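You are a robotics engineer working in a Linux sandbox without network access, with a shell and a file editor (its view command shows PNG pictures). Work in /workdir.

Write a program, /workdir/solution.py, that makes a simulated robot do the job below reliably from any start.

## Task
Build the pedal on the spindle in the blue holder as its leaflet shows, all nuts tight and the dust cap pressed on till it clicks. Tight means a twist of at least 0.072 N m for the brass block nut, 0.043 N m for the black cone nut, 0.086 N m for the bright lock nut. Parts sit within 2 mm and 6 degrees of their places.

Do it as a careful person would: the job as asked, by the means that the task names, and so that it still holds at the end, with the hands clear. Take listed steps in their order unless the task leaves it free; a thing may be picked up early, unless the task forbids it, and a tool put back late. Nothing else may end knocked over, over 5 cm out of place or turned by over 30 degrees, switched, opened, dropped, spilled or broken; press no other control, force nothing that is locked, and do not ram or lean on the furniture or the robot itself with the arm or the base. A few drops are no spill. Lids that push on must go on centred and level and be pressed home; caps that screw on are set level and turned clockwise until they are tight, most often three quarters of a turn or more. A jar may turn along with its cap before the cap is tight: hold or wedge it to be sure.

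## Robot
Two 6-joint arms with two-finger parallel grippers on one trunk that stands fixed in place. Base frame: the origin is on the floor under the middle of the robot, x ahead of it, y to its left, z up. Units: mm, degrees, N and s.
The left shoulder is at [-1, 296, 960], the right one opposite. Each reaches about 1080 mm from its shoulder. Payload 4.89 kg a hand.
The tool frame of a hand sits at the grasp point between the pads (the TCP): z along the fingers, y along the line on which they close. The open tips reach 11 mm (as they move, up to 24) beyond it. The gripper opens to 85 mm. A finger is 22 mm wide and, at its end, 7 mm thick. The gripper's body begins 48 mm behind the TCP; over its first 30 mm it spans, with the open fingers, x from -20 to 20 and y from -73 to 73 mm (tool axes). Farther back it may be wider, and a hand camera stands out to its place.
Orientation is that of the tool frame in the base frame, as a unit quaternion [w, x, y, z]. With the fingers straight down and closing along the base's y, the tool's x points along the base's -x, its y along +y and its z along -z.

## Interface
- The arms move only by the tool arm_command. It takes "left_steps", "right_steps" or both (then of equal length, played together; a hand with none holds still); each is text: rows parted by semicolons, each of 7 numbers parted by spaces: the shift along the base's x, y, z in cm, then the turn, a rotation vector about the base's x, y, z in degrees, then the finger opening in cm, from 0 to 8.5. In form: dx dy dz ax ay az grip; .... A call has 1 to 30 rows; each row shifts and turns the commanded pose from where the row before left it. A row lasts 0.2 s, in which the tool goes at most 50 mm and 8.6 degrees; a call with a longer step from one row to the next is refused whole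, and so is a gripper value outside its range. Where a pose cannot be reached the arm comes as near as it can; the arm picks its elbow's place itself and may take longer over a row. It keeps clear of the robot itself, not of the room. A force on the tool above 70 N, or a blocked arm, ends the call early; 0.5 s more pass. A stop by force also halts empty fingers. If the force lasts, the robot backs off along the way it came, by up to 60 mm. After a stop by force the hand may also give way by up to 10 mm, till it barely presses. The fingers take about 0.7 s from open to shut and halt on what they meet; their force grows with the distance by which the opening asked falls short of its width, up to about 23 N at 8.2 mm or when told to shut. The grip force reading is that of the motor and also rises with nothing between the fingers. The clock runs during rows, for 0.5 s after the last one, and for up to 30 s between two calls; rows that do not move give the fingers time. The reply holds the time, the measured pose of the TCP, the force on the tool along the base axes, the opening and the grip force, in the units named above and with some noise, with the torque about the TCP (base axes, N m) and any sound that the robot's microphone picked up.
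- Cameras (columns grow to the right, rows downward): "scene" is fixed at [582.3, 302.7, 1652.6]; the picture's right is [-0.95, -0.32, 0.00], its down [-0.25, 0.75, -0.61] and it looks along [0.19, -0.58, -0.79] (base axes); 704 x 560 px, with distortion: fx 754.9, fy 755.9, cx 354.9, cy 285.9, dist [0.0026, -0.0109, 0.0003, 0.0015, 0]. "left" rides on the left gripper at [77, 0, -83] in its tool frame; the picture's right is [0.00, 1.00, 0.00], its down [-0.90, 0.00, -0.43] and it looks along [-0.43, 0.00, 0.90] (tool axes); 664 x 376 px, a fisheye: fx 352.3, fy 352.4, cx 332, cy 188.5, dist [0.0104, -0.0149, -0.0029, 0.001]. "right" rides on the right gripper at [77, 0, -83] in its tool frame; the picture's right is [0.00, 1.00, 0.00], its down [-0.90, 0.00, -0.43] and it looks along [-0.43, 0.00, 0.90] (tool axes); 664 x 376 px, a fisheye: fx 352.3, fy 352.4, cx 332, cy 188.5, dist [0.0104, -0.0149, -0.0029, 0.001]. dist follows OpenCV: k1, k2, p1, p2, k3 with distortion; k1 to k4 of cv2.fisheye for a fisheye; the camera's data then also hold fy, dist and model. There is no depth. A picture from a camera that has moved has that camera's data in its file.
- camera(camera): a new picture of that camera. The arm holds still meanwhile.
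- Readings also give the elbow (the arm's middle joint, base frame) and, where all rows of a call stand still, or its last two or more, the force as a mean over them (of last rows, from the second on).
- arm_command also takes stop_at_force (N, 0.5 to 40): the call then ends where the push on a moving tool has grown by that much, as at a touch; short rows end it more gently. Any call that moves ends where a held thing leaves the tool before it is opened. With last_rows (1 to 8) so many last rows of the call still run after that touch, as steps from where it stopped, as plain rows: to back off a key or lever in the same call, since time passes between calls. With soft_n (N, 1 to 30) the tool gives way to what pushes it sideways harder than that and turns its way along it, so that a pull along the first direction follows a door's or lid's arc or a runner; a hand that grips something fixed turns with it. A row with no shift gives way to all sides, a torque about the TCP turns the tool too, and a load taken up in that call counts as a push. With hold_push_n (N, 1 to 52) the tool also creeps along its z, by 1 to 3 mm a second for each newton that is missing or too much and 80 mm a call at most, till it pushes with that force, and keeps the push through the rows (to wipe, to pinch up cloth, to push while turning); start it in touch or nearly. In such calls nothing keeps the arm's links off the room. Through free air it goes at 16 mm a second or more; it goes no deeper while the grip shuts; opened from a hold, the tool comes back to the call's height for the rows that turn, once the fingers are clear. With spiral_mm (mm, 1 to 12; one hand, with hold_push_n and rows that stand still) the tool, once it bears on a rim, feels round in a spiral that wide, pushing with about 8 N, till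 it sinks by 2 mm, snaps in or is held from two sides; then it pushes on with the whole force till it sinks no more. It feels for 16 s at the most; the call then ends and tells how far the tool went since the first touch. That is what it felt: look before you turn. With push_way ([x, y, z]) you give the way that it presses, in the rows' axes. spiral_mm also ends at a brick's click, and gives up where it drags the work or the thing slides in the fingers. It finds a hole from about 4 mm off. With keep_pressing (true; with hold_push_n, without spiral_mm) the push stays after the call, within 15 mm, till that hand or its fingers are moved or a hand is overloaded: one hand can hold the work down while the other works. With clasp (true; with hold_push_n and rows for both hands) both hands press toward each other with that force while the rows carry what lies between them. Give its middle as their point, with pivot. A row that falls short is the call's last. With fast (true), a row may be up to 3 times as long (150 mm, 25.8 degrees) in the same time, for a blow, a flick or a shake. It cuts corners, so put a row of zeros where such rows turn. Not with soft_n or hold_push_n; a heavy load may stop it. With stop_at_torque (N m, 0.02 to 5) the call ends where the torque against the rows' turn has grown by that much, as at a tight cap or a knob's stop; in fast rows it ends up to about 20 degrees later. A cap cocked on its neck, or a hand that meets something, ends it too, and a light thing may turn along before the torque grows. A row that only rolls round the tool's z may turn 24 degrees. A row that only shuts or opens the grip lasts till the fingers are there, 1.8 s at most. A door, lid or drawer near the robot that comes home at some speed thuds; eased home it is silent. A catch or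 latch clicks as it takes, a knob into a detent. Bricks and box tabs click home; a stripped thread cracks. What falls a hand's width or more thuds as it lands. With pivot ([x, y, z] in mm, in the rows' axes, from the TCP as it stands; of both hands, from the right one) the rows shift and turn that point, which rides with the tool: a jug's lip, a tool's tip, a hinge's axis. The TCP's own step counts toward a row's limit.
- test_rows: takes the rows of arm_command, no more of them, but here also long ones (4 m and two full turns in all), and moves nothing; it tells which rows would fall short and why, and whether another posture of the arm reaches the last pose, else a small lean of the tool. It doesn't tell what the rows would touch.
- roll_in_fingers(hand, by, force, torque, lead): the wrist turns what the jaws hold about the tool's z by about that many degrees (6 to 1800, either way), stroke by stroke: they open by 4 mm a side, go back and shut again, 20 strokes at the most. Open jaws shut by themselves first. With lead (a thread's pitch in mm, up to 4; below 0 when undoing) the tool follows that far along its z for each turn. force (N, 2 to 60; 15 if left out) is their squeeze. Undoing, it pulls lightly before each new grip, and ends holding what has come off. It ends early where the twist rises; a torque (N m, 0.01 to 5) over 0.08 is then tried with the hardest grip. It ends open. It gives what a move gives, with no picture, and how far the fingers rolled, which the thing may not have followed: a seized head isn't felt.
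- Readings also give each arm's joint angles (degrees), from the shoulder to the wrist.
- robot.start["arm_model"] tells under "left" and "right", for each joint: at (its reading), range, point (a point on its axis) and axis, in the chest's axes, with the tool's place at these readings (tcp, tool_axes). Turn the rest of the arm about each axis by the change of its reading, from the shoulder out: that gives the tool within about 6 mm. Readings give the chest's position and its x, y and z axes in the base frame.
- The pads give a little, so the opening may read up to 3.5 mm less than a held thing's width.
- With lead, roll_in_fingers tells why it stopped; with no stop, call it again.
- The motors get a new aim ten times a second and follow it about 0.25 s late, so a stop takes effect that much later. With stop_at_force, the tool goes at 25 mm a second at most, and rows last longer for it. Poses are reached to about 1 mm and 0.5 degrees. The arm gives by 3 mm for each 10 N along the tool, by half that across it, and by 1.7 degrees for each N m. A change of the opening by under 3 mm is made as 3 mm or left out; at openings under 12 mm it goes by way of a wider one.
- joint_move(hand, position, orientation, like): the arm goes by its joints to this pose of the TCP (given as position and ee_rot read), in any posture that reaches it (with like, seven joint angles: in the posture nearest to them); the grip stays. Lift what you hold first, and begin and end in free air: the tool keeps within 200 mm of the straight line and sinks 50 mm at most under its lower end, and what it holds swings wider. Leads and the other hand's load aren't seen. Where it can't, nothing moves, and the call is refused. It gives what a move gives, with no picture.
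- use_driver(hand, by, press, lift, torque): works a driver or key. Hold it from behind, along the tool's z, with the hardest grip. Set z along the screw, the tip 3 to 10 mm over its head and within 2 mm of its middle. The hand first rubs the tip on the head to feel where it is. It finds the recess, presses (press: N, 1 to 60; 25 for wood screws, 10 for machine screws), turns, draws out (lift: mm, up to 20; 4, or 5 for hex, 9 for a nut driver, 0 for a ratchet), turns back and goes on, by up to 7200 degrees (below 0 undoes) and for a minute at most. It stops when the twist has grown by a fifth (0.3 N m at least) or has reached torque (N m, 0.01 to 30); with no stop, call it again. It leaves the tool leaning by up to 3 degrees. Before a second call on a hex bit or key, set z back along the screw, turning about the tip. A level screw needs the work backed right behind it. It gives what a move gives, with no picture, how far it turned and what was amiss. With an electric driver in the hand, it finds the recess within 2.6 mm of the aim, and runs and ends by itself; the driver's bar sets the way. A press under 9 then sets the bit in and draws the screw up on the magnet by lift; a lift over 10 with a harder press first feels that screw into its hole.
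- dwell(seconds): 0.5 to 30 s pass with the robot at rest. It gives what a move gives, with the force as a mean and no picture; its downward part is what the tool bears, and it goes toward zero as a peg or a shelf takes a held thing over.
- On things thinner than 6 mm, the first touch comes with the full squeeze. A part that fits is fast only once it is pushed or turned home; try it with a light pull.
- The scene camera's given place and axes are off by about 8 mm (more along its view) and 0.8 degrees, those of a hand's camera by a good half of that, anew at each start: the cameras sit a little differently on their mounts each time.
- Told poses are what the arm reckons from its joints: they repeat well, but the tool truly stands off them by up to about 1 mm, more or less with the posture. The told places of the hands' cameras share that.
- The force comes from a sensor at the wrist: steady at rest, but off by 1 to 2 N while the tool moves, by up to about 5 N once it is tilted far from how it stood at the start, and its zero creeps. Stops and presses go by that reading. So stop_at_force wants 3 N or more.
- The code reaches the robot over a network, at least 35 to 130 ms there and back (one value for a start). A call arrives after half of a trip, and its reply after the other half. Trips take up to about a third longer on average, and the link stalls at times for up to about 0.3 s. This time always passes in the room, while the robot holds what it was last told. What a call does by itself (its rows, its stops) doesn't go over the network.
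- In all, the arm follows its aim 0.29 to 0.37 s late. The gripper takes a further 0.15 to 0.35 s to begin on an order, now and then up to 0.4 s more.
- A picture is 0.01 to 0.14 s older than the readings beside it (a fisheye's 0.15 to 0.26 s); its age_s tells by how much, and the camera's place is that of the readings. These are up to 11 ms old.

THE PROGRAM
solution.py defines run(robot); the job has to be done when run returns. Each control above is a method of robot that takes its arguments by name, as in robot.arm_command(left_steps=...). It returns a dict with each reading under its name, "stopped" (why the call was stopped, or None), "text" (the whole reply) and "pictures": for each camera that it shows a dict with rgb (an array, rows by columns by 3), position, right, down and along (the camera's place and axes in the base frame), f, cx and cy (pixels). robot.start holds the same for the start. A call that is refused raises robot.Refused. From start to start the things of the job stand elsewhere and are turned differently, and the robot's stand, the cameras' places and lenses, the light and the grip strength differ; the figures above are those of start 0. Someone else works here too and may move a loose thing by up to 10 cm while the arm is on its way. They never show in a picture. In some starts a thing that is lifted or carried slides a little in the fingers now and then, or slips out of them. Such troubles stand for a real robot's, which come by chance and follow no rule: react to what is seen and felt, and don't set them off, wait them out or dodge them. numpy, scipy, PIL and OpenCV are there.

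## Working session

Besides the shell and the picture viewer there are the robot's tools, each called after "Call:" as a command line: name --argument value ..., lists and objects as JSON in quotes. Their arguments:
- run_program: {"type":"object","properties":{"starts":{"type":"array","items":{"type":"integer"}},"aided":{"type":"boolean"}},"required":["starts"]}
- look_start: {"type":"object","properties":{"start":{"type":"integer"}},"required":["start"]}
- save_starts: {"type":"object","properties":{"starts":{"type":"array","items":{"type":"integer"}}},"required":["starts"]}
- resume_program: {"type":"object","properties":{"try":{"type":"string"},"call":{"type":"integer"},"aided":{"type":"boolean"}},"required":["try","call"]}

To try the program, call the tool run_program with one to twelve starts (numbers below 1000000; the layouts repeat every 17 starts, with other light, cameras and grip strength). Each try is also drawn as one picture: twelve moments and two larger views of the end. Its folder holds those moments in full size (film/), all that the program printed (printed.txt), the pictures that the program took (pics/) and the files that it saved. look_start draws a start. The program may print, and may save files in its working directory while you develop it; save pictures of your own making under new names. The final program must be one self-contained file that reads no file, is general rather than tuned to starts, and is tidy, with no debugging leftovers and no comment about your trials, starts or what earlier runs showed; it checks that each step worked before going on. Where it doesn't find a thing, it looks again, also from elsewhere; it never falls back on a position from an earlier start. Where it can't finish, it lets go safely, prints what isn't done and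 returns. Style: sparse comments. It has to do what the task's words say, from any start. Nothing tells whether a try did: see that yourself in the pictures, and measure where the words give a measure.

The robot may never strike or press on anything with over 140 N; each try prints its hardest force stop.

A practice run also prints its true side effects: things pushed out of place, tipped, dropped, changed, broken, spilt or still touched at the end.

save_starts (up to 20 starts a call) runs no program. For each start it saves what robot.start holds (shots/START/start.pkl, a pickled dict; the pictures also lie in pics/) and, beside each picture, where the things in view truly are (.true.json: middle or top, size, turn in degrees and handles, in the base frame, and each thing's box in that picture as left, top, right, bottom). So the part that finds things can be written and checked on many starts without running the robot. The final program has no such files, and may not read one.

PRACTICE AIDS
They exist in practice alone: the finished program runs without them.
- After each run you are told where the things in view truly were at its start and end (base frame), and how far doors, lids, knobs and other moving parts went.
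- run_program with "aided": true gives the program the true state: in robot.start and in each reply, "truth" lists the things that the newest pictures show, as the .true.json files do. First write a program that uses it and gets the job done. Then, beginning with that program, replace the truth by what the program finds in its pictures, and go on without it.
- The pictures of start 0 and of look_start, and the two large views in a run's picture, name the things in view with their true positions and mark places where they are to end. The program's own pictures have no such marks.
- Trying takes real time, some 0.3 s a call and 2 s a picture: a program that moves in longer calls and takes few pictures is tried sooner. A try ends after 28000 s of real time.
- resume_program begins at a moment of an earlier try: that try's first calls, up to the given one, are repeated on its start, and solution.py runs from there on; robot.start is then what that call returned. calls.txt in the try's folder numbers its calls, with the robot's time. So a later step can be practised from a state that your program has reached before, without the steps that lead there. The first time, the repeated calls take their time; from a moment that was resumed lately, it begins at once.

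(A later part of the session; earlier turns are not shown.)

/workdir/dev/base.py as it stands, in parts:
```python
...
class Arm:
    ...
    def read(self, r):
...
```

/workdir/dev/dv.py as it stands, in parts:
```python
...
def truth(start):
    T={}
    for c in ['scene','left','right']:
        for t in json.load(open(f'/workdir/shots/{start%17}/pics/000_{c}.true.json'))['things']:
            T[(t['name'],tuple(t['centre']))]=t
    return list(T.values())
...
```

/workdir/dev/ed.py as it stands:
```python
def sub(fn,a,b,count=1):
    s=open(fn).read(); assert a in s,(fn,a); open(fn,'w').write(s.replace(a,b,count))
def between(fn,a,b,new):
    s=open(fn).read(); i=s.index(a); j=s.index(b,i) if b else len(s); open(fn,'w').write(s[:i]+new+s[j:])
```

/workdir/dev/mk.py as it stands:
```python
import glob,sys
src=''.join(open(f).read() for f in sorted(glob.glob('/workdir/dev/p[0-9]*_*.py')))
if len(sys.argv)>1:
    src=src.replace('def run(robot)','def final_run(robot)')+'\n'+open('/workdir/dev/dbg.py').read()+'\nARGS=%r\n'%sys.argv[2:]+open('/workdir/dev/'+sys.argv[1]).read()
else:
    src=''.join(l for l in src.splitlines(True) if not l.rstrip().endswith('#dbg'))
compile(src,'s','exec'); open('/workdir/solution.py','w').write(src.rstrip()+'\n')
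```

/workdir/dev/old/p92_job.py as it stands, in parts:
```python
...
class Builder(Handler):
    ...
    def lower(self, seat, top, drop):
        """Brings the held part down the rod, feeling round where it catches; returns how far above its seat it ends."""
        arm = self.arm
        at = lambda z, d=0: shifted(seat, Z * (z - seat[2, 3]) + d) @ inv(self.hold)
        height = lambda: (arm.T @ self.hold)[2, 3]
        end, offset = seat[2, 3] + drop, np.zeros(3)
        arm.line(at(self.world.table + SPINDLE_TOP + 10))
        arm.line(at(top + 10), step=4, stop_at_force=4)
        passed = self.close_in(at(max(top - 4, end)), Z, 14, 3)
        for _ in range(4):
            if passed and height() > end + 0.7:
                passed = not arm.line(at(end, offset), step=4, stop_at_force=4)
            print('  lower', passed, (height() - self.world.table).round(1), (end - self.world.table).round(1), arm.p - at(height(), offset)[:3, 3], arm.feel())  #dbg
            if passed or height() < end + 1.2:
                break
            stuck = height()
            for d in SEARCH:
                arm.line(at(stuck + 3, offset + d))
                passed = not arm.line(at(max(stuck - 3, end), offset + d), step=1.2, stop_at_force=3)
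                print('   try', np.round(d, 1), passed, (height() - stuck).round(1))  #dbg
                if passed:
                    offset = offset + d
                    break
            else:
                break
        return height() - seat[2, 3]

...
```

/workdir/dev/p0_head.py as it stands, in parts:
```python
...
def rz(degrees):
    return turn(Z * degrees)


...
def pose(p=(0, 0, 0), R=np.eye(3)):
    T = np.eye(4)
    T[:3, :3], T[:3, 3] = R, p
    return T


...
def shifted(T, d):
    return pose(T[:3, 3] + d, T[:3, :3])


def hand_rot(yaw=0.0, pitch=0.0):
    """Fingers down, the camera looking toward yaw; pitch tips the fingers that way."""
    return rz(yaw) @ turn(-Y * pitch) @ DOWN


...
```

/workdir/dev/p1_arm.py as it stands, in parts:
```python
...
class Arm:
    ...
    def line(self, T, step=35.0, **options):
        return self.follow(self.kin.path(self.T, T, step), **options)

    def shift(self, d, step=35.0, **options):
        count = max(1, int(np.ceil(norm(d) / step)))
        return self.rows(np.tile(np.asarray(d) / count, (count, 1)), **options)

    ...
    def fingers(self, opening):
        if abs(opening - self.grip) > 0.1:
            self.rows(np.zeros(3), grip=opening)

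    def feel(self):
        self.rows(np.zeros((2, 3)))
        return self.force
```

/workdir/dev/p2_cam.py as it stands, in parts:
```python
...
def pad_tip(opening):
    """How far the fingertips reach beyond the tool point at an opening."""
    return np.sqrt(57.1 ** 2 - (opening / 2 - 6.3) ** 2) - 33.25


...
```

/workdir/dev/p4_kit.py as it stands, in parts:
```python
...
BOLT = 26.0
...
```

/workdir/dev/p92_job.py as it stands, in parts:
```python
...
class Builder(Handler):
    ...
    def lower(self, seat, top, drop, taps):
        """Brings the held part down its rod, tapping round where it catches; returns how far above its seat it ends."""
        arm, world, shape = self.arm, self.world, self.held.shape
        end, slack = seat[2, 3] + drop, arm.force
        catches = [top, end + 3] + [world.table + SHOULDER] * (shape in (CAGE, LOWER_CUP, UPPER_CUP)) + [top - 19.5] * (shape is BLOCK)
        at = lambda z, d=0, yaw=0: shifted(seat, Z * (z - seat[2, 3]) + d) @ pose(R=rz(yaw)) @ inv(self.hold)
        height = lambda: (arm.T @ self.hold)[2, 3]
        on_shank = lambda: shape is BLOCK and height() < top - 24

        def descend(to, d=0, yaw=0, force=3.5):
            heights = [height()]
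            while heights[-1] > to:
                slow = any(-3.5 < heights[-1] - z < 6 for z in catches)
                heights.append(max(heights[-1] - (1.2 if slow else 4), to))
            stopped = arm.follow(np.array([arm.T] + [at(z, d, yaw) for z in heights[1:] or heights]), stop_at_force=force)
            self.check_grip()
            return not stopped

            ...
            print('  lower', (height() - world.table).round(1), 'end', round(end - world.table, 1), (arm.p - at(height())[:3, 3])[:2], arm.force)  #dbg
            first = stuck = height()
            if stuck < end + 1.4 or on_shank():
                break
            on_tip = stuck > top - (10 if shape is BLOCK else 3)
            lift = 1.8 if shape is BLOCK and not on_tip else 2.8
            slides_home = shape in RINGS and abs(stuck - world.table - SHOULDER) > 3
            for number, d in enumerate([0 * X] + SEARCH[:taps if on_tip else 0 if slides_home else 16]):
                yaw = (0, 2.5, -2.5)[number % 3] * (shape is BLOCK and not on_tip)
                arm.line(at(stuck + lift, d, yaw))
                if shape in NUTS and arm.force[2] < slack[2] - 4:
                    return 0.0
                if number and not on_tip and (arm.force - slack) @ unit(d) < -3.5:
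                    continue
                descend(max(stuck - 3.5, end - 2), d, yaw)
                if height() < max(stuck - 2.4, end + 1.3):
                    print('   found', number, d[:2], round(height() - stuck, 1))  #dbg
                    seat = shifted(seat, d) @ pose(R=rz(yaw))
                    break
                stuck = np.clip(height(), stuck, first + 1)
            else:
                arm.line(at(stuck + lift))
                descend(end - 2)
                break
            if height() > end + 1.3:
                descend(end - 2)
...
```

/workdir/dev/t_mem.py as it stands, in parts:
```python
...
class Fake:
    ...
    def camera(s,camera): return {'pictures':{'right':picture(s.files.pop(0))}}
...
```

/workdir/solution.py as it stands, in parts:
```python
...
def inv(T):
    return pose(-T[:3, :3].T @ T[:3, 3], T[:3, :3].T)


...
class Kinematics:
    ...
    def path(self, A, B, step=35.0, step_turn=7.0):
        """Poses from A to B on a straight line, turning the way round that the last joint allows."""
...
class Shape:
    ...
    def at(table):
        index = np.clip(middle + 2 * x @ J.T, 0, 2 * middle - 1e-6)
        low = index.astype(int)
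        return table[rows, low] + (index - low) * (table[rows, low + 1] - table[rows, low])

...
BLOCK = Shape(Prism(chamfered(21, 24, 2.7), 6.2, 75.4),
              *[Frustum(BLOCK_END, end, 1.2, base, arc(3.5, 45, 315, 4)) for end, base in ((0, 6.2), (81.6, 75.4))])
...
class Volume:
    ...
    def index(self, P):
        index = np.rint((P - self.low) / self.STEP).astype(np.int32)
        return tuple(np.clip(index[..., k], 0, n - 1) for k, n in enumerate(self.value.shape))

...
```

Call:
run_program --starts '[89,90,91,92,93,94,95,96,97,98]'

```text
start 89: the program ran to its end; ended at 1746 s after 1050 calls; force stops 0; side effects: none; picture: runs/065_start89/film.png
truly, at the start (base frame, mm): dust seal middle [691.0, -578.0, 759.0], turned -81.0 degrees; ball cage middle [681.0, -514.0, 759.0], turned -81.0 degrees; ball cage middle [794.0, -429.0, 759.0], turned -81.0 degrees; pedal cup middle [753.0, -568.0, 762.0], turned -81.0 degrees; pedal cup middle [743.0, -503.0, 758.0], turned -81.0 degrees; pedal cage frame middle [747.0, -191.0, 753.0], turned -3.0 degrees; chrome barrel middle [741.0, -207.0, 792.0], turned -92.0 degrees; tread block middle [593.0, -115.0, 781.0], turned -94.0 degrees; tread block middle [872.0, -63.0, 790.0], turned 103.0 degrees; outer end plate middle [814.0, -112.0, 759.0], turned -92.0 degrees; spindle washer middle [815.0, -558.0, 758.0], turned -81.0 degrees; brass block nut middle [690.0, -78.0, 761.0], turned -92.0 degrees; brass block nut middle [688.0, -138.0, 761.0], turned -92.0 degrees; black cone nut middle [804.0, -494.0, 761.0], turned -81.0 degrees; bright lock nut middle [877.0, -537.0, 760.0], turned -81.0 degrees; black dust cap middle [844.0, -332.0, 752.0], turned -53.0 degrees
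truly, at the end (base frame, mm): dust seal middle [775.0, -315.0, 772.0], turned -78.0 degrees; ball cage middle [775.0, -314.0, 776.0], turned -69.0 degrees; ball cage middle [774.0, -315.0, 863.0], turned -25.0 degrees; pedal cup middle [775.0, -315.0, 779.0], turned -78.0 degrees; pedal cup middle [775.0, -315.0, 860.0], turned -76.0 degrees; pedal cage frame middle [775.0, -315.0, 824.0], turned -91.0 degrees; chrome barrel middle [775.0, -314.0, 820.0], turned -89.0 degrees; tread block middle [774.0, -340.0, 820.0], turned -92.0 degrees; tread block middle [775.0, -289.0, 820.0], turned 90.0 degrees; outer end plate middle [774.0, -315.0, 862.0], turned -91.0 degrees; spindle washer middle [775.0, -315.0, 876.0], turned -104.0 degrees; brass block nut middle [775.0, -289.0, 868.0], turned 83.0 degrees; brass block nut middle [775.0, -341.0, 868.0], turned -109.0 degrees; black cone nut middle [775.0, -315.0, 871.0], turned -90.0 degrees; bright lock nut middle [775.0, -315.0, 880.0], turned -99.0 degrees; black dust cap middle [775.0, -315.0, 877.0], turned -98.0 degrees
The pedal is built.

start 90: the program ran to its end; ended at 1943 s after 1206 calls; force stops 0; side effects: none; picture: runs/065_start90/film.png
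truly, at the start (base frame, mm): dust seal middle [621.0, -572.0, 759.0], turned -90.0 degrees; ball cage middle [621.0, -507.0, 759.0], turned -90.0 degrees; ball cage middle [746.0, -443.0, 759.0], turned -90.0 degrees; pedal cup middle [684.0, -572.0, 762.0], turned -90.0 degrees; pedal cup middle [684.0, -507.0, 758.0], turned -90.0 degrees; pedal cage frame middle [849.0, -161.0, 770.0], turned -85.0 degrees; chrome barrel middle [623.0, -195.0, 792.0], turned -91.0 degrees; tread block middle [600.0, -244.0, 751.0], turned -9.0 degrees; tread block middle [844.0, -254.0, 781.0], turned 152.0 degrees; outer end plate middle [696.0, -100.0, 759.0], turned -91.0 degrees; spindle washer middle [746.0, -573.0, 758.0], turned -90.0 degrees; brass block nut middle [571.0, -67.0, 761.0], turned -91.0 degrees; brass block nut middle [570.0, -127.0, 761.0], turned -91.0 degrees; black cone nut middle [746.0, -508.0, 761.0], turned -90.0 degrees; bright lock nut middle [811.0, -563.0, 760.0], turned -90.0 degrees; black dust cap middle [573.0, -362.0, 752.0], turned -161.0 degrees
truly, at the end (base frame, mm): dust seal middle [675.0, -315.0, 772.0], turned -93.0 degrees; ball cage middle [675.0, -315.0, 776.0], turned 123.0 degrees; pedal cup middle [675.0, -315.0, 779.0], turned -93.0 degrees; pedal cup middle [675.0, -315.0, 860.0], turned -92.0 degrees; pedal cage frame middle [675.0, -316.0, 824.0], turned -90.0 degrees; chrome barrel middle [675.0, -315.0, 820.0], turned -94.0 degrees; tread block middle [676.0, -341.0, 820.0], turned 89.0 degrees; tread block middle [676.0, -290.0, 820.0], turned 93.0 degrees; outer end plate middle [676.0, -316.0, 862.0], turned -90.0 degrees; brass block nut middle [675.0, -290.0, 868.0], turned 176.0 degrees; brass block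 nut middle [676.0, -342.0, 868.0], turned -106.0 degrees; black cone nut middle [675.0, -315.0, 871.0], turned -90.0 degrees; black dust cap middle [675.0, -315.0, 877.0], turned -164.0 degrees; block board middle [669.0, -134.0, 754.0], turned -91.0 degrees; bearing board middle [716.0, -507.0, 750.0], turned -90.0 degrees; worn pulley middle [600.0, 245.0, 761.0], turned -90.0 degrees
Trying again: the arm was stopped on its way
The pedal is built.

start 91: the program ran to its end; ended at 1645 s after 951 calls; force stops 0; side effects: none; picture: runs/065_start91/film.png
truly, at the start (base frame, mm): dust seal middle [530.0, -642.0, 759.0], turned -90.0 degrees; ball cage middle [530.0, -577.0, 759.0], turned -90.0 degrees; ball cage middle [655.0, -511.0, 759.0], turned -90.0 degrees; pedal cup middle [593.0, -642.0, 762.0], turned -90.0 degrees; pedal cup middle [593.0, -577.0, 758.0], turned -90.0 degrees; pedal cage frame middle [812.0, -455.0, 790.0], turned 166.0 degrees; chrome barrel middle [715.0, -290.0, 792.0], turned -92.0 degrees; tread block middle [786.0, -399.0, 781.0], turned -37.0 degrees; tread block middle [546.0, -231.0, 781.0], turned -114.0 degrees; outer end plate middle [788.0, -196.0, 759.0], turned -92.0 degrees; spindle washer middle [655.0, -641.0, 758.0], turned -90.0 degrees; brass block nut middle [665.0, -161.0, 761.0], turned -92.0 degrees; brass block nut middle [662.0, -221.0, 761.0], turned -92.0 degrees; black cone nut middle [655.0, -576.0, 761.0], turned -90.0 degrees; bright lock nut middle [720.0, -631.0, 760.0], turned -90.0 degrees; black dust cap middle [851.0, -391.0, 752.0], turned 140.0 degrees
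truly, at the end (base frame, mm): dust seal middle [726.0, -415.0, 772.0], turned -60.0 degrees; ball cage middle [725.0, -415.0, 776.0], turned -90.0 degrees; ball cage middle [725.0, -415.0, 863.0], turned -114.0 degrees; pedal cup middle [725.0, -415.0, 779.0], turned -75.0 degrees; pedal cup middle [725.0, -415.0, 860.0], turned -91.0 degrees; pedal cage frame middle [725.0, -415.0, 824.0], turned 89.0 degrees; chrome barrel middle [725.0, -415.0, 820.0], turned -90.0 degrees; tread block middle [725.0, -389.0, 820.0], turned -88.0 degrees; tread block middle [724.0, -441.0, 820.0], turned -91.0 degrees; outer end plate middle [724.0, -415.0, 862.0], turned -91.0 degrees; spindle washer middle [725.0, -415.0, 876.0], turned -113.0 degrees; brass block nut middle [725.0, -389.0, 868.0], turned 14.0 degrees; brass block nut middle [724.0, -441.0, 868.0], turned -110.0 degrees; black cone nut middle [725.0, -415.0, 871.0], turned -90.0 degrees; bright lock nut middle [725.0, -415.0, 880.0], turned -118.0 degrees; black dust cap middle [725.0, -415.0, 877.0], turned 140.0 degrees
The pedal is built.

start 92: the program ran to its end; ended at 1554 s after 934 calls; force stops 0; side effects: none; picture: runs/065_start92/film.png
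truly, at the start (base frame, mm): dust seal middle [714.0, -512.0, 759.0], turned -97.0 degrees; ball cage middle [723.0, -448.0, 759.0], turned -97.0 degrees; ball cage middle [855.0, -399.0, 759.0], turned -97.0 degrees; pedal cup middle [777.0, -520.0, 762.0], turned -97.0 degrees; pedal cup middle [785.0, -456.0, 758.0], turned -97.0 degrees; pedal cage frame middle [603.0, -56.0, 790.0], turned 177.0 degrees; chrome barrel middle [765.0, -156.0, 792.0], turned -90.0 degrees; tread block middle [615.0, -275.0, 781.0], turned 164.0 degrees; tread block middle [698.0, -297.0, 781.0], turned 112.0 degrees; outer end plate middle [836.0, -59.0, 759.0], turned -90.0 degrees; spindle washer middle [838.0, -528.0, 758.0], turned -97.0 degrees; brass block nut middle [711.0, -29.0, 761.0], turned -90.0 degrees; brass block nut middle [711.0, -89.0, 761.0], turned -90.0 degrees; black cone nut middle [847.0, -463.0, 761.0], turned -97.0 degrees; bright lock nut middle [904.0, -526.0, 760.0], turned -97.0 degrees; black dust cap middle [617.0, -188.0, 752.0], turned -58.0 degrees
truly, at the end (base frame, mm): dust seal middle [775.0, -265.0, 772.0], turned -104.0 degrees; ball cage middle [775.0, -265.0, 776.0], turned -90.0 degrees; pedal cup middle [775.0, -265.0, 779.0], turned -104.0 degrees; pedal cup middle [775.0, -265.0, 860.0], turned -87.0 degrees; pedal cage frame middle [775.0, -265.0, 824.0], turned 88.0 degrees; chrome barrel middle [775.0, -266.0, 820.0], turned -89.0 degrees; tread block middle [776.0, -240.0, 820.0], turned 89.0 degrees; tread block middle [774.0, -291.0, 820.0], turned 91.0 degrees; outer end plate middle [775.0, -265.0, 862.0], turned 88.0 degrees; spindle washer middle [775.0, -265.0, 876.0], turned -110.0 degrees; brass block nut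 middle [776.0, -239.0, 868.0], turned -113.0 degrees; black cone nut middle [775.0, -265.0, 871.0], turned -90.0 degrees; bright lock nut middle [775.0, -265.0, 880.0], turned -106.0 degrees; black dust cap middle [775.0, -265.0, 877.0], turned -58.0 degrees; block board middle [810.0, -94.0, 754.0], turned -90.0 degrees; bearing board middle [817.0, -460.0, 750.0], turned -97.0 degrees
The pedal is built.

start 93: the program ran to its end; ended at 1649 s after 972 calls; force stops 0; side effects: none; picture: runs/065_start93/film.png
truly, at the start (base frame, mm): dust seal middle [634.0, -627.0, 759.0], turned -77.0 degrees; ball cage middle [619.0, -563.0, 759.0], turned -77.0 degrees; ball cage middle [726.0, -472.0, 759.0], turned -77.0 degrees; pedal cup middle [695.0, -613.0, 762.0], turned -77.0 degrees; pedal cup middle [680.0, -549.0, 758.0], turned -77.0 degrees; pedal cage frame middle [679.0, -301.0, 764.0], turned -128.0 degrees; chrome barrel middle [701.0, -246.0, 792.0], turned -90.0 degrees; tread block middle [837.0, -318.0, 781.0], turned -170.0 degrees; tread block middle [936.0, -104.0, 752.0], turned -81.0 degrees; outer end plate middle [772.0, -150.0, 759.0], turned -90.0 degrees; spindle washer middle [755.0, -599.0, 758.0], turned -77.0 degrees; brass block nut middle [647.0, -119.0, 761.0], turned -90.0 degrees; brass block nut middle [646.0, -179.0, 761.0], turned -90.0 degrees; black cone nut middle [741.0, -535.0, 761.0], turned -77.0 degrees; bright lock nut middle [816.0, -575.0, 760.0], turned -77.0 degrees; black dust cap middle [770.0, -274.0, 761.0], turned -164.0 degrees
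truly, at the end (base frame, mm): dust seal middle [725.0, -365.0, 772.0], turned -73.0 degrees; pedal cup middle [725.0, -365.0, 779.0], turned -73.0 degrees; pedal cup middle [725.0, -365.0, 860.0], turned -73.0 degrees; pedal cage frame middle [725.0, -365.0, 824.0], turned 88.0 degrees; chrome barrel middle [725.0, -365.0, 820.0], turned -90.0 degrees; tread block middle [726.0, -339.0, 820.0], turned -91.0 degrees; tread block middle [724.0, -391.0, 820.0], turned -91.0 degrees; outer end plate middle [725.0, -365.0, 862.0], turned -92.0 degrees; brass block nut middle [726.0, -339.0, 868.0], turned 107.0 degrees; black cone nut middle [725.0, -365.0, 871.0], turned -29.0 degrees; black dust cap middle [725.0, -365.0, 877.0], turned -164.0 degrees; bearing board middle [711.0, -542.0, 750.0], turned -77.0 degrees; block board middle [746.0, -185.0, 754.0], turned -90.0 degrees
The pedal is built.

start 94: the program ran to its end; ended at 1704 s after 1035 calls; force stops 0; side effects: none; picture: runs/065_start94/film.png
truly, at the start (base frame, mm): dust seal middle [547.0, -614.0, 759.0], turned -96.0 degrees; ball cage middle [554.0, -549.0, 759.0], turned -96.0 degrees; ball cage middle [685.0, -497.0, 759.0], turned -96.0 degrees; pedal cup middle [610.0, -620.0, 762.0], turned -96.0 degrees; pedal cup middle [617.0, -556.0, 758.0], turned -96.0 degrees; pedal cage frame middle [850.0, -341.0, 790.0], turned -151.0 degrees; chrome barrel middle [716.0, -246.0, 792.0], turned -94.0 degrees; tread block middle [597.0, -318.0, 781.0], turned -145.0 degrees; tread block middle [790.0, -417.0, 781.0], turned 26.0 degrees; outer end plate middle [792.0, -154.0, 759.0], turned -94.0 degrees; spindle washer middle [672.0, -627.0, 758.0], turned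 -96.0 degrees; brass block nut middle [669.0, -116.0, 761.0], turned -94.0 degrees; brass block nut middle [665.0, -176.0, 761.0], turned -94.0 degrees; black cone nut middle [679.0, -562.0, 761.0], turned -96.0 degrees; bright lock nut middle [737.0, -624.0, 760.0], turned -96.0 degrees; black dust cap middle [715.0, -204.0, 761.0], turned 27.0 degrees
truly, at the end (base frame, mm): dust seal middle [725.0, -365.0, 772.0], turned -91.0 degrees; ball cage middle [725.0, -365.0, 776.0], turned -95.0 degrees; pedal cup middle [725.0, -365.0, 779.0], turned -77.0 degrees; pedal cup middle [725.0, -365.0, 860.0], turned -87.0 degrees; pedal cage frame middle [725.0, -365.0, 824.0], turned 91.0 degrees; chrome barrel middle [725.0, -365.0, 820.0], turned -93.0 degrees; tread block middle [725.0, -392.0, 820.0], turned -90.0 degrees; tread block middle [724.0, -340.0, 820.0], turned 95.0 degrees; outer end plate middle [724.0, -366.0, 862.0], turned -89.0 degrees; spindle washer middle [725.0, -365.0, 876.0], turned -123.0 degrees; brass block nut middle [724.0, -339.0, 868.0], turned -104.0 degrees; brass block nut middle [725.0, -391.0, 868.0], turned -119.0 degrees; black cone nut middle [725.0, -365.0, 871.0], turned -90.0 degrees; bright lock nut middle [725.0, -365.0, 880.0], turned -111.0 degrees; black dust cap middle [725.0, -365.0, 877.0], turned 29.0 degrees; bearing board middle [648.0, -559.0, 750.0], turned -96.0 degrees
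The pedal is built.

start 95: the program ran to its end; ended at 1807 s after 1152 calls; force stops 0; side effects: none; picture: runs/065_start95/film.png
truly, at the start (base frame, mm): dust seal middle [644.0, -526.0, 759.0], turned -91.0 degrees; ball cage middle [645.0, -461.0, 759.0], turned -91.0 degrees; ball cage middle [770.0, -398.0, 759.0], turned -91.0 degrees; pedal cup middle [707.0, -527.0, 762.0], turned -91.0 degrees; pedal cup middle [708.0, -462.0, 758.0], turned -91.0 degrees; pedal cage frame middle [646.0, -110.0, 790.0], turned -146.0 degrees; chrome barrel middle [795.0, -152.0, 792.0], turned -90.0 degrees; tread block middle [914.0, -6.0, 790.0], turned -35.0 degrees; tread block middle [921.0, -216.0, 781.0], turned 175.0 degrees; outer end plate middle [865.0, -55.0, 759.0], turned -90.0 degrees; spindle washer middle [769.0, -528.0, 758.0], turned -91.0 degrees; brass block nut middle [740.0, -25.0, 761.0], turned -90.0 degrees; brass block nut middle [740.0, -85.0, 761.0], turned -90.0 degrees; black cone nut middle [770.0, -463.0, 761.0], turned -91.0 degrees; bright lock nut middle [834.0, -518.0, 760.0], turned -91.0 degrees; black dust cap middle [984.0, -266.0, 752.0], turned 65.0 degrees
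truly, at the end (base frame, mm): dust seal middle [825.0, -265.0, 772.0], turned -90.0 degrees; ball cage middle [825.0, -264.0, 776.0], turned -112.0 degrees; pedal cup middle [826.0, -265.0, 779.0], turned -103.0 degrees; pedal cup middle [826.0, -265.0, 860.0], turned -88.0 degrees; pedal cage frame middle [826.0, -265.0, 824.0], turned 90.0 degrees; chrome barrel middle [825.0, -265.0, 820.0], turned -89.0 degrees; tread block middle [826.0, -240.0, 820.0], turned -90.0 degrees; tread block middle [826.0, -291.0, 820.0], turned -91.0 degrees; outer end plate middle [826.0, -265.0, 862.0], turned 89.0 degrees; brass block nut middle [826.0, -239.0, 868.0], turned -110.0 degrees; black cone nut middle [825.0, -265.0, 871.0], turned -90.0 degrees; black dust cap middle [825.0, -265.0, 877.0], turned 66.0 degrees; bearing board middle [740.0, -462.0, 750.0], turned -91.0 degrees; block board middle [840.0, -90.0, 754.0], turned -90.0 degrees
Trying again: the end plate did not go down its rod
The pedal is built.

start 96: the program ran to its end; ended at 1518 s after 927 calls; force stops 0; side effects: none; picture: runs/065_start96/film.png
truly, at the start (base frame, mm): dust seal middle [670.0, -620.0, 759.0], turned -86.0 degrees; ball cage middle [665.0, -555.0, 759.0], turned -86.0 degrees; ball cage middle [786.0, -482.0, 759.0], turned -86.0 degrees; pedal cup middle [733.0, -616.0, 762.0], turned -86.0 degrees; pedal cup middle [728.0, -551.0, 758.0], turned -86.0 degrees; pedal cage frame middle [648.0, -300.0, 790.0], turned 174.0 degrees; chrome barrel middle [754.0, -256.0, 792.0], turned -90.0 degrees; tread block middle [605.0, -400.0, 781.0], turned -63.0 degrees; tread block middle [901.0, -395.0, 781.0], turned 124.0 degrees; outer end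 plate middle [824.0, -158.0, 759.0], turned -90.0 degrees; spindle washer middle [794.0, -612.0, 758.0], turned -86.0 degrees; brass block nut middle [698.0, -129.0, 761.0], turned -90.0 degrees; brass block nut middle [699.0, -189.0, 761.0], turned -90.0 degrees; black cone nut middle [790.0, -547.0, 761.0], turned -86.0 degrees; bright lock nut middle [859.0, -598.0, 760.0], turned -86.0 degrees; black dust cap middle [830.0, -348.0, 752.0], turned -2.0 degrees
truly, at the end (base frame, mm): dust seal middle [775.0, -365.0, 772.0], turned -106.0 degrees; pedal cup middle [775.0, -365.0, 779.0], turned -79.0 degrees; pedal cup middle [775.0, -365.0, 860.0], turned -90.0 degrees; pedal cage frame middle [775.0, -365.0, 824.0], turned 90.0 degrees; chrome barrel middle [775.0, -365.0, 820.0], turned -93.0 degrees; tread block middle [776.0, -339.0, 820.0], turned -90.0 degrees; tread block middle [776.0, -391.0, 820.0], turned 91.0 degrees; outer end plate middle [775.0, -365.0, 862.0], turned -91.0 degrees; brass block nut middle [775.0, -339.0, 868.0], turned -113.0 degrees; brass block nut middle [775.0, -391.0, 868.0], turned -113.0 degrees; black cone nut middle [775.0, -365.0, 871.0], turned -90.0 degrees; black dust cap middle [775.0, -365.0, 877.0], turned -63.0 degrees; bearing board middle [760.0, -549.0, 750.0], turned -86.0 degrees; block board middle [798.0, -193.0, 754.0], turned -90.0 degrees
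The pedal is built.

start 97: the program ran to its end; ended at 1645 s after 1025 calls; force stops 0; side effects: none; picture: runs/065_start97/film.png
truly, at the start (base frame, mm): dust seal middle [592.0, -637.0, 759.0], turned -82.0 degrees; ball cage middle [583.0, -572.0, 759.0], turned -82.0 degrees; ball cage middle [698.0, -490.0, 759.0], turned -82.0 degrees; pedal cup middle [655.0, -628.0, 762.0], turned -82.0 degrees; pedal cup middle [645.0, -563.0, 758.0], turned -82.0 degrees; pedal cage frame middle [837.0, -344.0, 790.0], turned -62.0 degrees; chrome barrel middle [696.0, -246.0, 792.0], turned -91.0 degrees; tread block middle [564.0, -412.0, 781.0], turned 18.0 degrees; tread block middle [619.0, -289.0, 781.0], turned -169.0 degrees; outer end plate middle [769.0, -151.0, 759.0], turned -91.0 degrees; spindle washer middle [716.0, -619.0, 758.0], turned -82.0 degrees; brass block nut middle [644.0, -118.0, 761.0], turned -91.0 degrees; brass block nut middle [643.0, -178.0, 761.0], turned -91.0 degrees; black cone nut middle [707.0, -555.0, 761.0], turned -82.0 degrees; bright lock nut middle [779.0, -600.0, 760.0], turned -82.0 degrees; black dust cap middle [536.0, -293.0, 752.0], turned 78.0 degrees
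truly, at the end (base frame, mm): dust seal middle [725.0, -365.0, 772.0], turned -79.0 degrees; ball cage middle [725.0, -365.0, 776.0], turned -66.0 degrees; pedal cup middle [725.0, -365.0, 779.0], turned -79.0 degrees; pedal cup middle [726.0, -365.0, 860.0], turned -75.0 degrees; pedal cage frame middle [726.0, -365.0, 824.0], turned -91.0 degrees; chrome barrel middle [726.0, -365.0, 820.0], turned -92.0 degrees; tread block middle [725.0, -391.0, 820.0], turned 89.0 degrees; tread block middle [726.0, -340.0, 820.0], turned -89.0 degrees; outer end plate middle [725.0, -366.0, 862.0], turned -90.0 degrees; brass block nut middle [726.0, -339.0, 868.0], turned 93.0 degrees; black cone nut middle [725.0, -365.0, 871.0], turned -91.0 degrees; black dust cap middle [725.0, -365.0, 877.0], turned 76.0 degrees; bearing board middle [677.0, -559.0, 750.0], turned -82.0 degrees; block board middle [743.0, -186.0, 754.0], turned -91.0 degrees
The pedal is built.

start 98: the program ran to its end; ended at 2153 s after 1289 calls; force stops 0; side effects: none; picture: runs/065_start98/film.png
truly, at the start (base frame, mm): dust seal middle [517.0, -509.0, 759.0], turned -92.0 degrees; ball cage middle [519.0, -444.0, 759.0], turned -92.0 degrees; ball cage middle [646.0, -382.0, 759.0], turned -92.0 degrees; pedal cup middle [580.0, -510.0, 762.0], turned -92.0 degrees; pedal cup middle [582.0, -446.0, 758.0], turned -92.0 degrees; pedal cage frame middle [837.0, -91.0, 753.0], turned -102.0 degrees; chrome barrel middle [627.0, -153.0, 792.0], turned -85.0 degrees; tread block middle [460.0, -10.0, 781.0], turned -80.0 degrees; tread block middle [488.0, -146.0, 752.0], turned 75.0 degrees; outer end plate middle [688.0, -50.0, 759.0], turned -85.0 degrees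; spindle washer middle [642.0, -512.0, 758.0], turned -92.0 degrees; brass block nut middle [561.0, -31.0, 761.0], turned -85.0 degrees; brass block nut middle [567.0, -91.0, 761.0], turned -85.0 degrees; black cone nut middle [644.0, -447.0, 761.0], turned -92.0 degrees; bright lock nut middle [708.0, -504.0, 760.0], turned -92.0 degrees; black dust cap middle [760.0, -276.0, 752.0], turned 125.0 degrees
truly, at the end (base frame, mm): dust seal middle [625.0, -265.0, 772.0], turned -95.0 degrees; ball cage middle [625.0, -265.0, 776.0], turned -94.0 degrees; ball cage middle [626.0, -266.0, 863.0], turned -22.0 degrees; pedal cup middle [625.0, -265.0, 779.0], turned -94.0 degrees; pedal cup middle [625.0, -266.0, 860.0], turned -94.0 degrees; pedal cage frame middle [625.0, -266.0, 824.0], turned 88.0 degrees; chrome barrel middle [626.0, -265.0, 820.0], turned -93.0 degrees; tread block middle [626.0, -240.0, 820.0], turned -91.0 degrees; tread block middle [625.0, -292.0, 820.0], turned -91.0 degrees; outer end plate middle [625.0, -266.0, 862.0], turned -92.0 degrees; spindle washer middle [625.0, -265.0, 876.0], turned -108.0 degrees; brass block nut middle [626.0, -240.0, 868.0], turned 20.0 degrees; brass block nut middle [625.0, -292.0, 868.0], turned -50.0 degrees; black cone nut middle [625.0, -265.0, 871.0], turned -90.0 degrees; bright lock nut middle [625.0, -265.0, 880.0], turned -109.0 degrees; black dust cap middle [625.0, -265.0, 878.0], turned 66.0 degrees
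Trying again: the arm was stopped on its way
The pedal is built.
```

```bash
cd /workdir/dev; cat > x12.py <<'EOF'
def run(robot):
    arm=Arm(robot,'right'); H=pose([725,-365,740],rz(90))
    def tell(l):
        robot.camera(camera='right'); r=robot.dwell(seconds=.5)
        print(l,arm.width,arm.force,arm.moment,[(t['name'].split()[-1],t['centre'],t['yaw']) for t in r.get('truth',[]) if t['name'].split()[-1] in ('frame','block')])
    arm.fingers(42)
    for side,yaw in ((1,0),(-1,0),(1,5),(1,0),(-1,-5),(-1,0)):
        T=H@pose([side*(BOLT+3),0,103+pad_tip(24)],hand_rot(yaw))
        arm.line(shifted(T,60*Z)); arm.line(shifted(T,10*Z),step=6,stop_at_force=4); arm.line(T,step=3,stop_at_force=4)
        arm.fingers(20); arm.feel(); print(arm.width,arm.force,arm.moment); arm.fingers(42); arm.shift(60*Z,step=12); tell((side,yaw))
    print('.'*100)
EOF
python mk.py x12.py
```

```text
(no output)
```

Call:
resume_program --try "065_start94" --call 1035 --aided true

```text
start 94: the program ran to its end; ended at 1785 s after 55 calls; force stops 0; side effects: none; picture: runs/066_start94/film.png
truly, at the start (base frame, mm): dust seal middle [547.0, -614.0, 759.0], turned -96.0 degrees; ball cage middle [554.0, -549.0, 759.0], turned -96.0 degrees; ball cage middle [685.0, -497.0, 759.0], turned -96.0 degrees; pedal cup middle [610.0, -620.0, 762.0], turned -96.0 degrees; pedal cup middle [617.0, -556.0, 758.0], turned -96.0 degrees; pedal cage frame middle [850.0, -341.0, 790.0], turned -151.0 degrees; chrome barrel middle [716.0, -246.0, 792.0], turned -94.0 degrees; tread block middle [597.0, -318.0, 781.0], turned -145.0 degrees; tread block middle [790.0, -417.0, 781.0], turned 26.0 degrees; outer end plate middle [792.0, -154.0, 759.0], turned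 -94.0 degrees; spindle washer middle [672.0, -627.0, 758.0], turned -96.0 degrees; brass block nut middle [669.0, -116.0, 761.0], turned -94.0 degrees; brass block nut middle [665.0, -176.0, 761.0], turned -94.0 degrees; black cone nut middle [679.0, -562.0, 761.0], turned -96.0 degrees; bright lock nut middle [737.0, -624.0, 760.0], turned -96.0 degrees; black dust cap middle [715.0, -204.0, 761.0], turned 27.0 degrees
truly, at the end (base frame, mm): dust seal middle [725.0, -365.0, 772.0], turned -91.0 degrees; ball cage middle [725.0, -365.0, 776.0], turned -95.0 degrees; pedal cup middle [725.0, -365.0, 779.0], turned -77.0 degrees; pedal cup middle [725.0, -365.0, 860.0], turned -88.0 degrees; pedal cage frame middle [725.0, -364.0, 824.0], turned 90.0 degrees; chrome barrel middle [724.0, -364.0, 820.0], turned -93.0 degrees; tread block middle [725.0, -390.0, 820.0], turned -91.0 degrees; tread block middle [725.0, -339.0, 820.0], turned 90.0 degrees; outer end plate middle [725.0, -364.0, 862.0], turned -90.0 degrees; spindle washer middle [725.0, -365.0, 876.0], turned -123.0 degrees; brass block nut middle [725.0, -338.0, 868.0], turned -105.0 degrees; brass block nut middle [725.0, -390.0, 868.0], turned -120.0 degrees; black cone nut middle [725.0, -365.0, 871.0], turned -90.0 degrees; bright lock nut middle [725.0, -365.0, 880.0], turned -111.0 degrees; black dust cap middle [725.0, -365.0, 877.0], turned 29.0 degrees; bearing board middle [648.0, -559.0, 750.0], turned -96.0 degrees
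24.4 [0.36 0.57 1.14] [-0.01  0.12  0.01]
(1, 0) 41.6 [0.2 0.2 0.2] [-0.02  0.02  0.  ] [('frame', [725.0, -364.0, 824.0], 90.0), ('block', [725.0, -390.0, 820.0], -92.0), ('block', [725.0, -339.0, 820.0], 90.0)]
25.6 [0.43 0.96 0.96] [-0.1   0.04  0.  ]
(-1, 0) 42.4 [ 0.7  0.3 -0.1] [-0.03  0.1  -0.02] [('frame', [725.0, -364.0, 824.0], 90.0), ('block', [725.0, -390.0, 820.0], -91.0), ('block', [725.0, -339.0, 820.0], 90.0)]
26.4 [0.34 0.5  0.79] [-0.09  0.11 -0.01]
(1, 5) 42.4 [ 0.8  1.  -0.4] [-0.15  0.12 -0.01] [('frame', [725.0, -364.0, 824.0], 91.0), ('block', [725.0, -390.0, 820.0], -91.0), ('block', [724.0, -339.0, 820.0], 91.0)]
25.2 [0.4  0.69 0.77] [-0.09  0.03  0.01]
(1, 0) 42.4 [0.2 1.  0.2] [-0.13  0.02  0.  ] [('frame', [725.0, -364.0, 824.0], 90.0), ('block', [725.0, -390.0, 820.0], -91.0), ('block', [725.0, -339.0, 820.0], 91.0)]
26.4 [0.1  0.69 0.14] [-0.09  0.01  0.03]
(-1, -5) 42.4 [ 0.5  0.8 -0.3] [-0.12  0.08 -0.01] [('frame', [725.0, -364.0, 824.0], 90.0), ('block', [725.0, -390.0, 820.0], -91.0), ('block', [725.0, -339.0, 820.0], 91.0)]
25.2 [0.65 0.41 0.71] [-0.07  0.11 -0.01]
(-1, 0) 42.4 [0.9 0.7 0.3] [-0.09  0.13  0.01] [('frame', [725.0, -364.0, 824.0], 90.0), ('block', [725.0, -390.0, 820.0], -91.0), ('block', [725.0, -339.0, 820.0], 90.0)]
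....................................................................................................
```

```bash
cd /workdir/dev; python mk.py; cat ../runs/066*/printed.txt | cut -c1-260
```

```text
24.4 [0.36 0.57 1.14] [-0.01  0.12  0.01]
(1, 0) 41.6 [0.2 0.2 0.2] [-0.02  0.02  0.  ] [('frame', [725.0, -364.0, 824.0], 90.0), ('block', [725.0, -390.0, 820.0], -92.0), ('block', [725.0, -339.0, 820.0], 90.0)]
25.6 [0.43 0.96 0.96] [-0.1   0.04  0.  ]
(-1, 0) 42.4 [ 0.7  0.3 -0.1] [-0.03  0.1  -0.02] [('frame', [725.0, -364.0, 824.0], 90.0), ('block', [725.0, -390.0, 820.0], -91.0), ('block', [725.0, -339.0, 820.0], 90.0)]
26.4 [0.34 0.5  0.79] [-0.09  0.11 -0.01]
(1, 5) 42.4 [ 0.8  1.  -0.4] [-0.15  0.12 -0.01] [('frame', [725.0, -364.0, 824.0], 91.0), ('block', [725.0, -390.0, 820.0], -91.0), ('block', [724.0, -339.0, 820.0], 91.0)]
25.2 [0.4  0.69 0.77] [-0.09  0.03  0.01]
(1, 0) 42.4 [0.2 1.  0.2] [-0.13  0.02  0.  ] [('frame', [725.0, -364.0, 824.0], 90.0), ('block', [725.0, -390.0, 820.0], -91.0), ('block', [725.0, -339.0, 820.0], 91.0)]
26.4 [0.1  0.69 0.14] [-0.09  0.01  0.03]
(-1, -5) 42.4 [ 0.5  0.8 -0.3] [-0.12  0.08 -0.01] [('frame', [725.0, -364.0, 824.0], 90.0), ('block', [725.0, -390.0, 820.0], -91.0), ('block', [725.0, -339.0, 820.0], 91.0)]
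25.2 [0.65 0.41 0.71] [-0.07  0.11 -0.01]
(-1, 0) 42.4 [0.9 0.7 0.3] [-0.09  0.13  0.01] [('frame', [725.0, -364.0, 824.0], 90.0), ('block', [725.0, -390.0, 820.0], -91.0), ('block', [725.0, -339.0, 820.0], 90.0)]
....................................................................................................
```

```bash
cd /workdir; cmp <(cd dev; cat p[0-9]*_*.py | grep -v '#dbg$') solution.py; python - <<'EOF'
import glob,ast,os
for d in sorted(glob.glob('runs/054_*')):
    ck={os.path.basename(f)[3:-2]:int(open(f).read()) for f in glob.glob(d+'/ck_*.n')}
    rows=[(int(l.split()[0]),ast.literal_eval(l[l.index('['):])) for l in open(d+'/truth.txt')]
    out=[]
    for n in 'frame barrel block1 block2 plate nut1 nut2 cup2 cap'.split():
        st={}
        for c,ts in rows:
            if c>ck[n]: break
            fr=[t for t in ts if t[0]=='frame' and t[3]>815]
            if fr: st['f']=fr[0][4]%180-90; y=fr[0][2]
            for t in ts:
                if t[0]=='block' and 817<t[3]<823 and 'f' in st and abs(abs(t[2]-y)-26)<3: st['+' if t[2]>y else '-']=t[4]%180-90
        out.append('%s %s'%(n,'/'.join(str(st.get(k,'')) for k in 'f+-')))
    print(d[-2:],' | '.join(out))
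EOF
```

```text
52 frame 0// | barrel 0// | block1 1//1 | block2 2/1/2 | plate 1/1/1 | nut1 -3/-4/-2 | nut2 -3/-4/-2 | cup2 -1/-2/0 | cap -1/-1/0
55 frame 0// | barrel 0// | block1 1//0 | block2 1/0/1 | plate 1/0/1 | nut1 -3/-3/-4 | nut2 -3/-3/-4 | cup2 -2/-2/-3 | cap -2/-2/-3
56 frame 0// | barrel 0// | block1 -1//1 | block2 -1/0/1 | plate -1/0/1 | nut1 -3/-1/-2 | nut2 -3/0/-2 | cup2 -2/1/0 | cap -2/1/0
57 frame 1// | barrel 0// | block1 -1/1/ | block2 0/1/1 | plate 0/1/1 | nut1 -3/-1/-2 | nut2 -3/-2/-3 | cup2 -1/1/0 | cap 1/3/2
59 frame -1// | barrel -1// | block1 1//0 | block2 0/0/0 | plate 0/0/0 | nut1 -3/-3/-3 | nut2 -3/-3/-3 | cup2 -1/0/0 | cap 0/0/0
63 frame 0// | barrel 0// | block1 -2/1/ | block2 -2/1/1 | plate -2/0/1 | nut1 -3/-1/-3 | nut2 -3/-1/-4 | cup2 -2/1/1 | cap -1/1/1
64 frame 0// | barrel 0// | block1 -1/0/ | block2 0/0/0 | plate 0/0/0 | nut1 -3/-2/-2 | nut2 -3/-2/-3 | cup2 -1/0/0 | cap -1/0/0
65 frame 0// | barrel 0// | block1 1//1 | block2 1/1/1 | plate 1/1/1 | nut1 -3/-2/-1 | nut2 -3/-2/-2 | cup2 -2/-1/0 | cap -2/-1/0
66 frame 0// | barrel 0// | block1 1//0 | block2 0/1/0 | plate 0/1/0 | nut1 -3/-3/-3 | nut2 -3/-4/-4 | cup2 -1/-1/-1 | cap 0/-1/0
68 frame // | barrel // | block1 // | block2 -1/1/0 | plate -1/1/0 | nut1 -3/-3/-3 | nut2 -3/-2/-3 | cup2 -1/0/-1 | cap -1/0/-1
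```

```bash
cd /workdir/dev; cat > /tmp/e6.py <<'EOF'
from ed import *
f='p92_job.py'
sub(f, "at = lambda z, d=0, yaw=0: shifted(seat, Z * (z - seat[2, 3]) + d) @ pose(R=rz(yaw)) @ inv(self.hold)", "at = lambda z, d=0: shifted(seat, Z * (z - seat[2, 3]) + d) @ inv(self.hold)")
sub(f, "def descend(to, d=0, yaw=0, force=3.5):", "def descend(to, d=0, force=3.5):")
sub(f, "[at(z, d, yaw) for z in", "[at(z, d) for z in")
sub(f, '''                yaw = (0, 2.5, -2.5)[number % 3] * (shape is BLOCK and not on_tip)
                arm.line(at(stuck + lift, d, yaw))
''', '''                arm.line(at(stuck + lift, d))
''')
sub(f, "descend(max(stuck - 3.5, end - 2), d, yaw)", "descend(max(stuck - 3.5, end - 2), d)")
sub(f, "seat = shifted(seat, d) @ pose(R=rz(yaw))", "seat = shifted(seat, d)")
EOF
PYTHONPATH=. python /tmp/e6.py; python mk.py; python - <<'EOF'
import ast,collections,re
src=open('/workdir/solution.py').read(); t=ast.parse(src)
words=collections.Counter(re.findall(r'\w+',src))
for n in ast.walk(t):
    if isinstance(n,(ast.FunctionDef,ast.ClassDef)) and words[n.name]<2: print('unused def',n.name)
    if isinstance(n,ast.Name) and isinstance(n.ctx,ast.Store) and words[n.id]<2: print('unused name',n.id,n.lineno)
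    if isinstance(n,ast.alias) and words[(n.asname or n.name).split('.')[-1]]<2: print('unused import',n.name)
for f in ast.walk(t):
    if isinstance(f,ast.FunctionDef):
        st={n.id for n in ast.walk(f) if isinstance(n,ast.Name) and isinstance(n.ctx,ast.Store)}|{a.arg for a in f.args.args}
        ld={n.id for n in ast.walk(f) if isinstance(n,ast.Name) and isinstance(n.ctx,ast.Load)}
        if st-ld-{'_','self'}: print(f.name,st-ld-{'_','self'})
print(len(src.splitlines()),max(map(len,src.splitlines())))
EOF
grep -n "#" ../solution.py | cut -c1-170; grep -n "print(\|open(" ../solution.py | cut -c1-170; for f in ../runs/054_*/printed.txt; do awk '/^== /{s=$2} s ~ /block/ && /found|bound|lower/{printf "%s;", $1" "$2}' $f; echo; done
```

```text
unused def run
unused def at_height
unused def __add__
find_boards {'score'}
edges {'eye'}
edges {'eye'}
set_down {'touched', 'Q'}
nudge_seal {'met'}
2277 167
33:# ---------------------------------------------------------------- geometry
119:# ---------------------------------------------------------------- the arm
248:# ---------------------------------------------------------------- the hand camera
409:# ---------------------------------------------------------------- shapes
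606:# ---------------------------------------------------------------- fitting shapes to pictures
693:# ---------------------------------------------------------------- the kit (each part's z runs up its bore from its underside)
735:# Each board's stands, and the parts on them: name, shape and place on the board.
751:# ---------------------------------------------------------------- finding the bench
855:# ---------------------------------------------------------------- finding loose parts
1029:# ---------------------------------------------------------------- keeping clear of things
1135:# ---------------------------------------------------------------- moving and looking
1405:# ---------------------------------------------------------------- taking hold
1407:# Width between the pads, height of the hold on the part, and how far a pad reaches below that height.
1782:# ---------------------------------------------------------------- building
1789:        self.probe = probe  # finger opening and height at which the fingertips meet the seated ring
1904:            # A nut goes on only a little way, so the rod's tip is first felt with its rim.
1938:            # Lifting a block that binds would unseat the frame; it slides home once it is let go.
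2084:        # The lock nut comes up softly, so it takes several grips to get it home.
2241:                # A part that is nowhere on the bench may have dropped onto its rod.
1988:        print('The dust seal may not lie flat')
2031:            print('The %s lies %.1f mm high' % (part.name, high))
2110:            print('The %s may not be home: it held %.3f N m, %.1f mm above its place' % (nut.name, max(twists), high))
2219:                print('Trying again:', trouble)
2274:        print('The pedal is built.')
2276:        print('Stopped: %s. Not done: %s.' % (trouble, ', '.join(step.name for step in left)))
lower 37.7;lower 38.5;
lower 133.2;found 0;lower 38.6;lower 132.7;found 0;lower 38.0;
lower 133.2;found 5;lower 38.3;lower 38.8;
lower 38.5;lower 38.1;
lower 38.5;lower 37.4;
lower 132.9;found 2;lower 38.4;lower 39.4;
lower 131.7;found 1;lower 38.3;lower 133.3;found 0;lower 38.3;
lower 37.9;lower 38.1;
lower 133.2;found 0;lower 39.3;lower 38.4;
lower 38.6;lower 133.5;found 12;lower 38.8;
```

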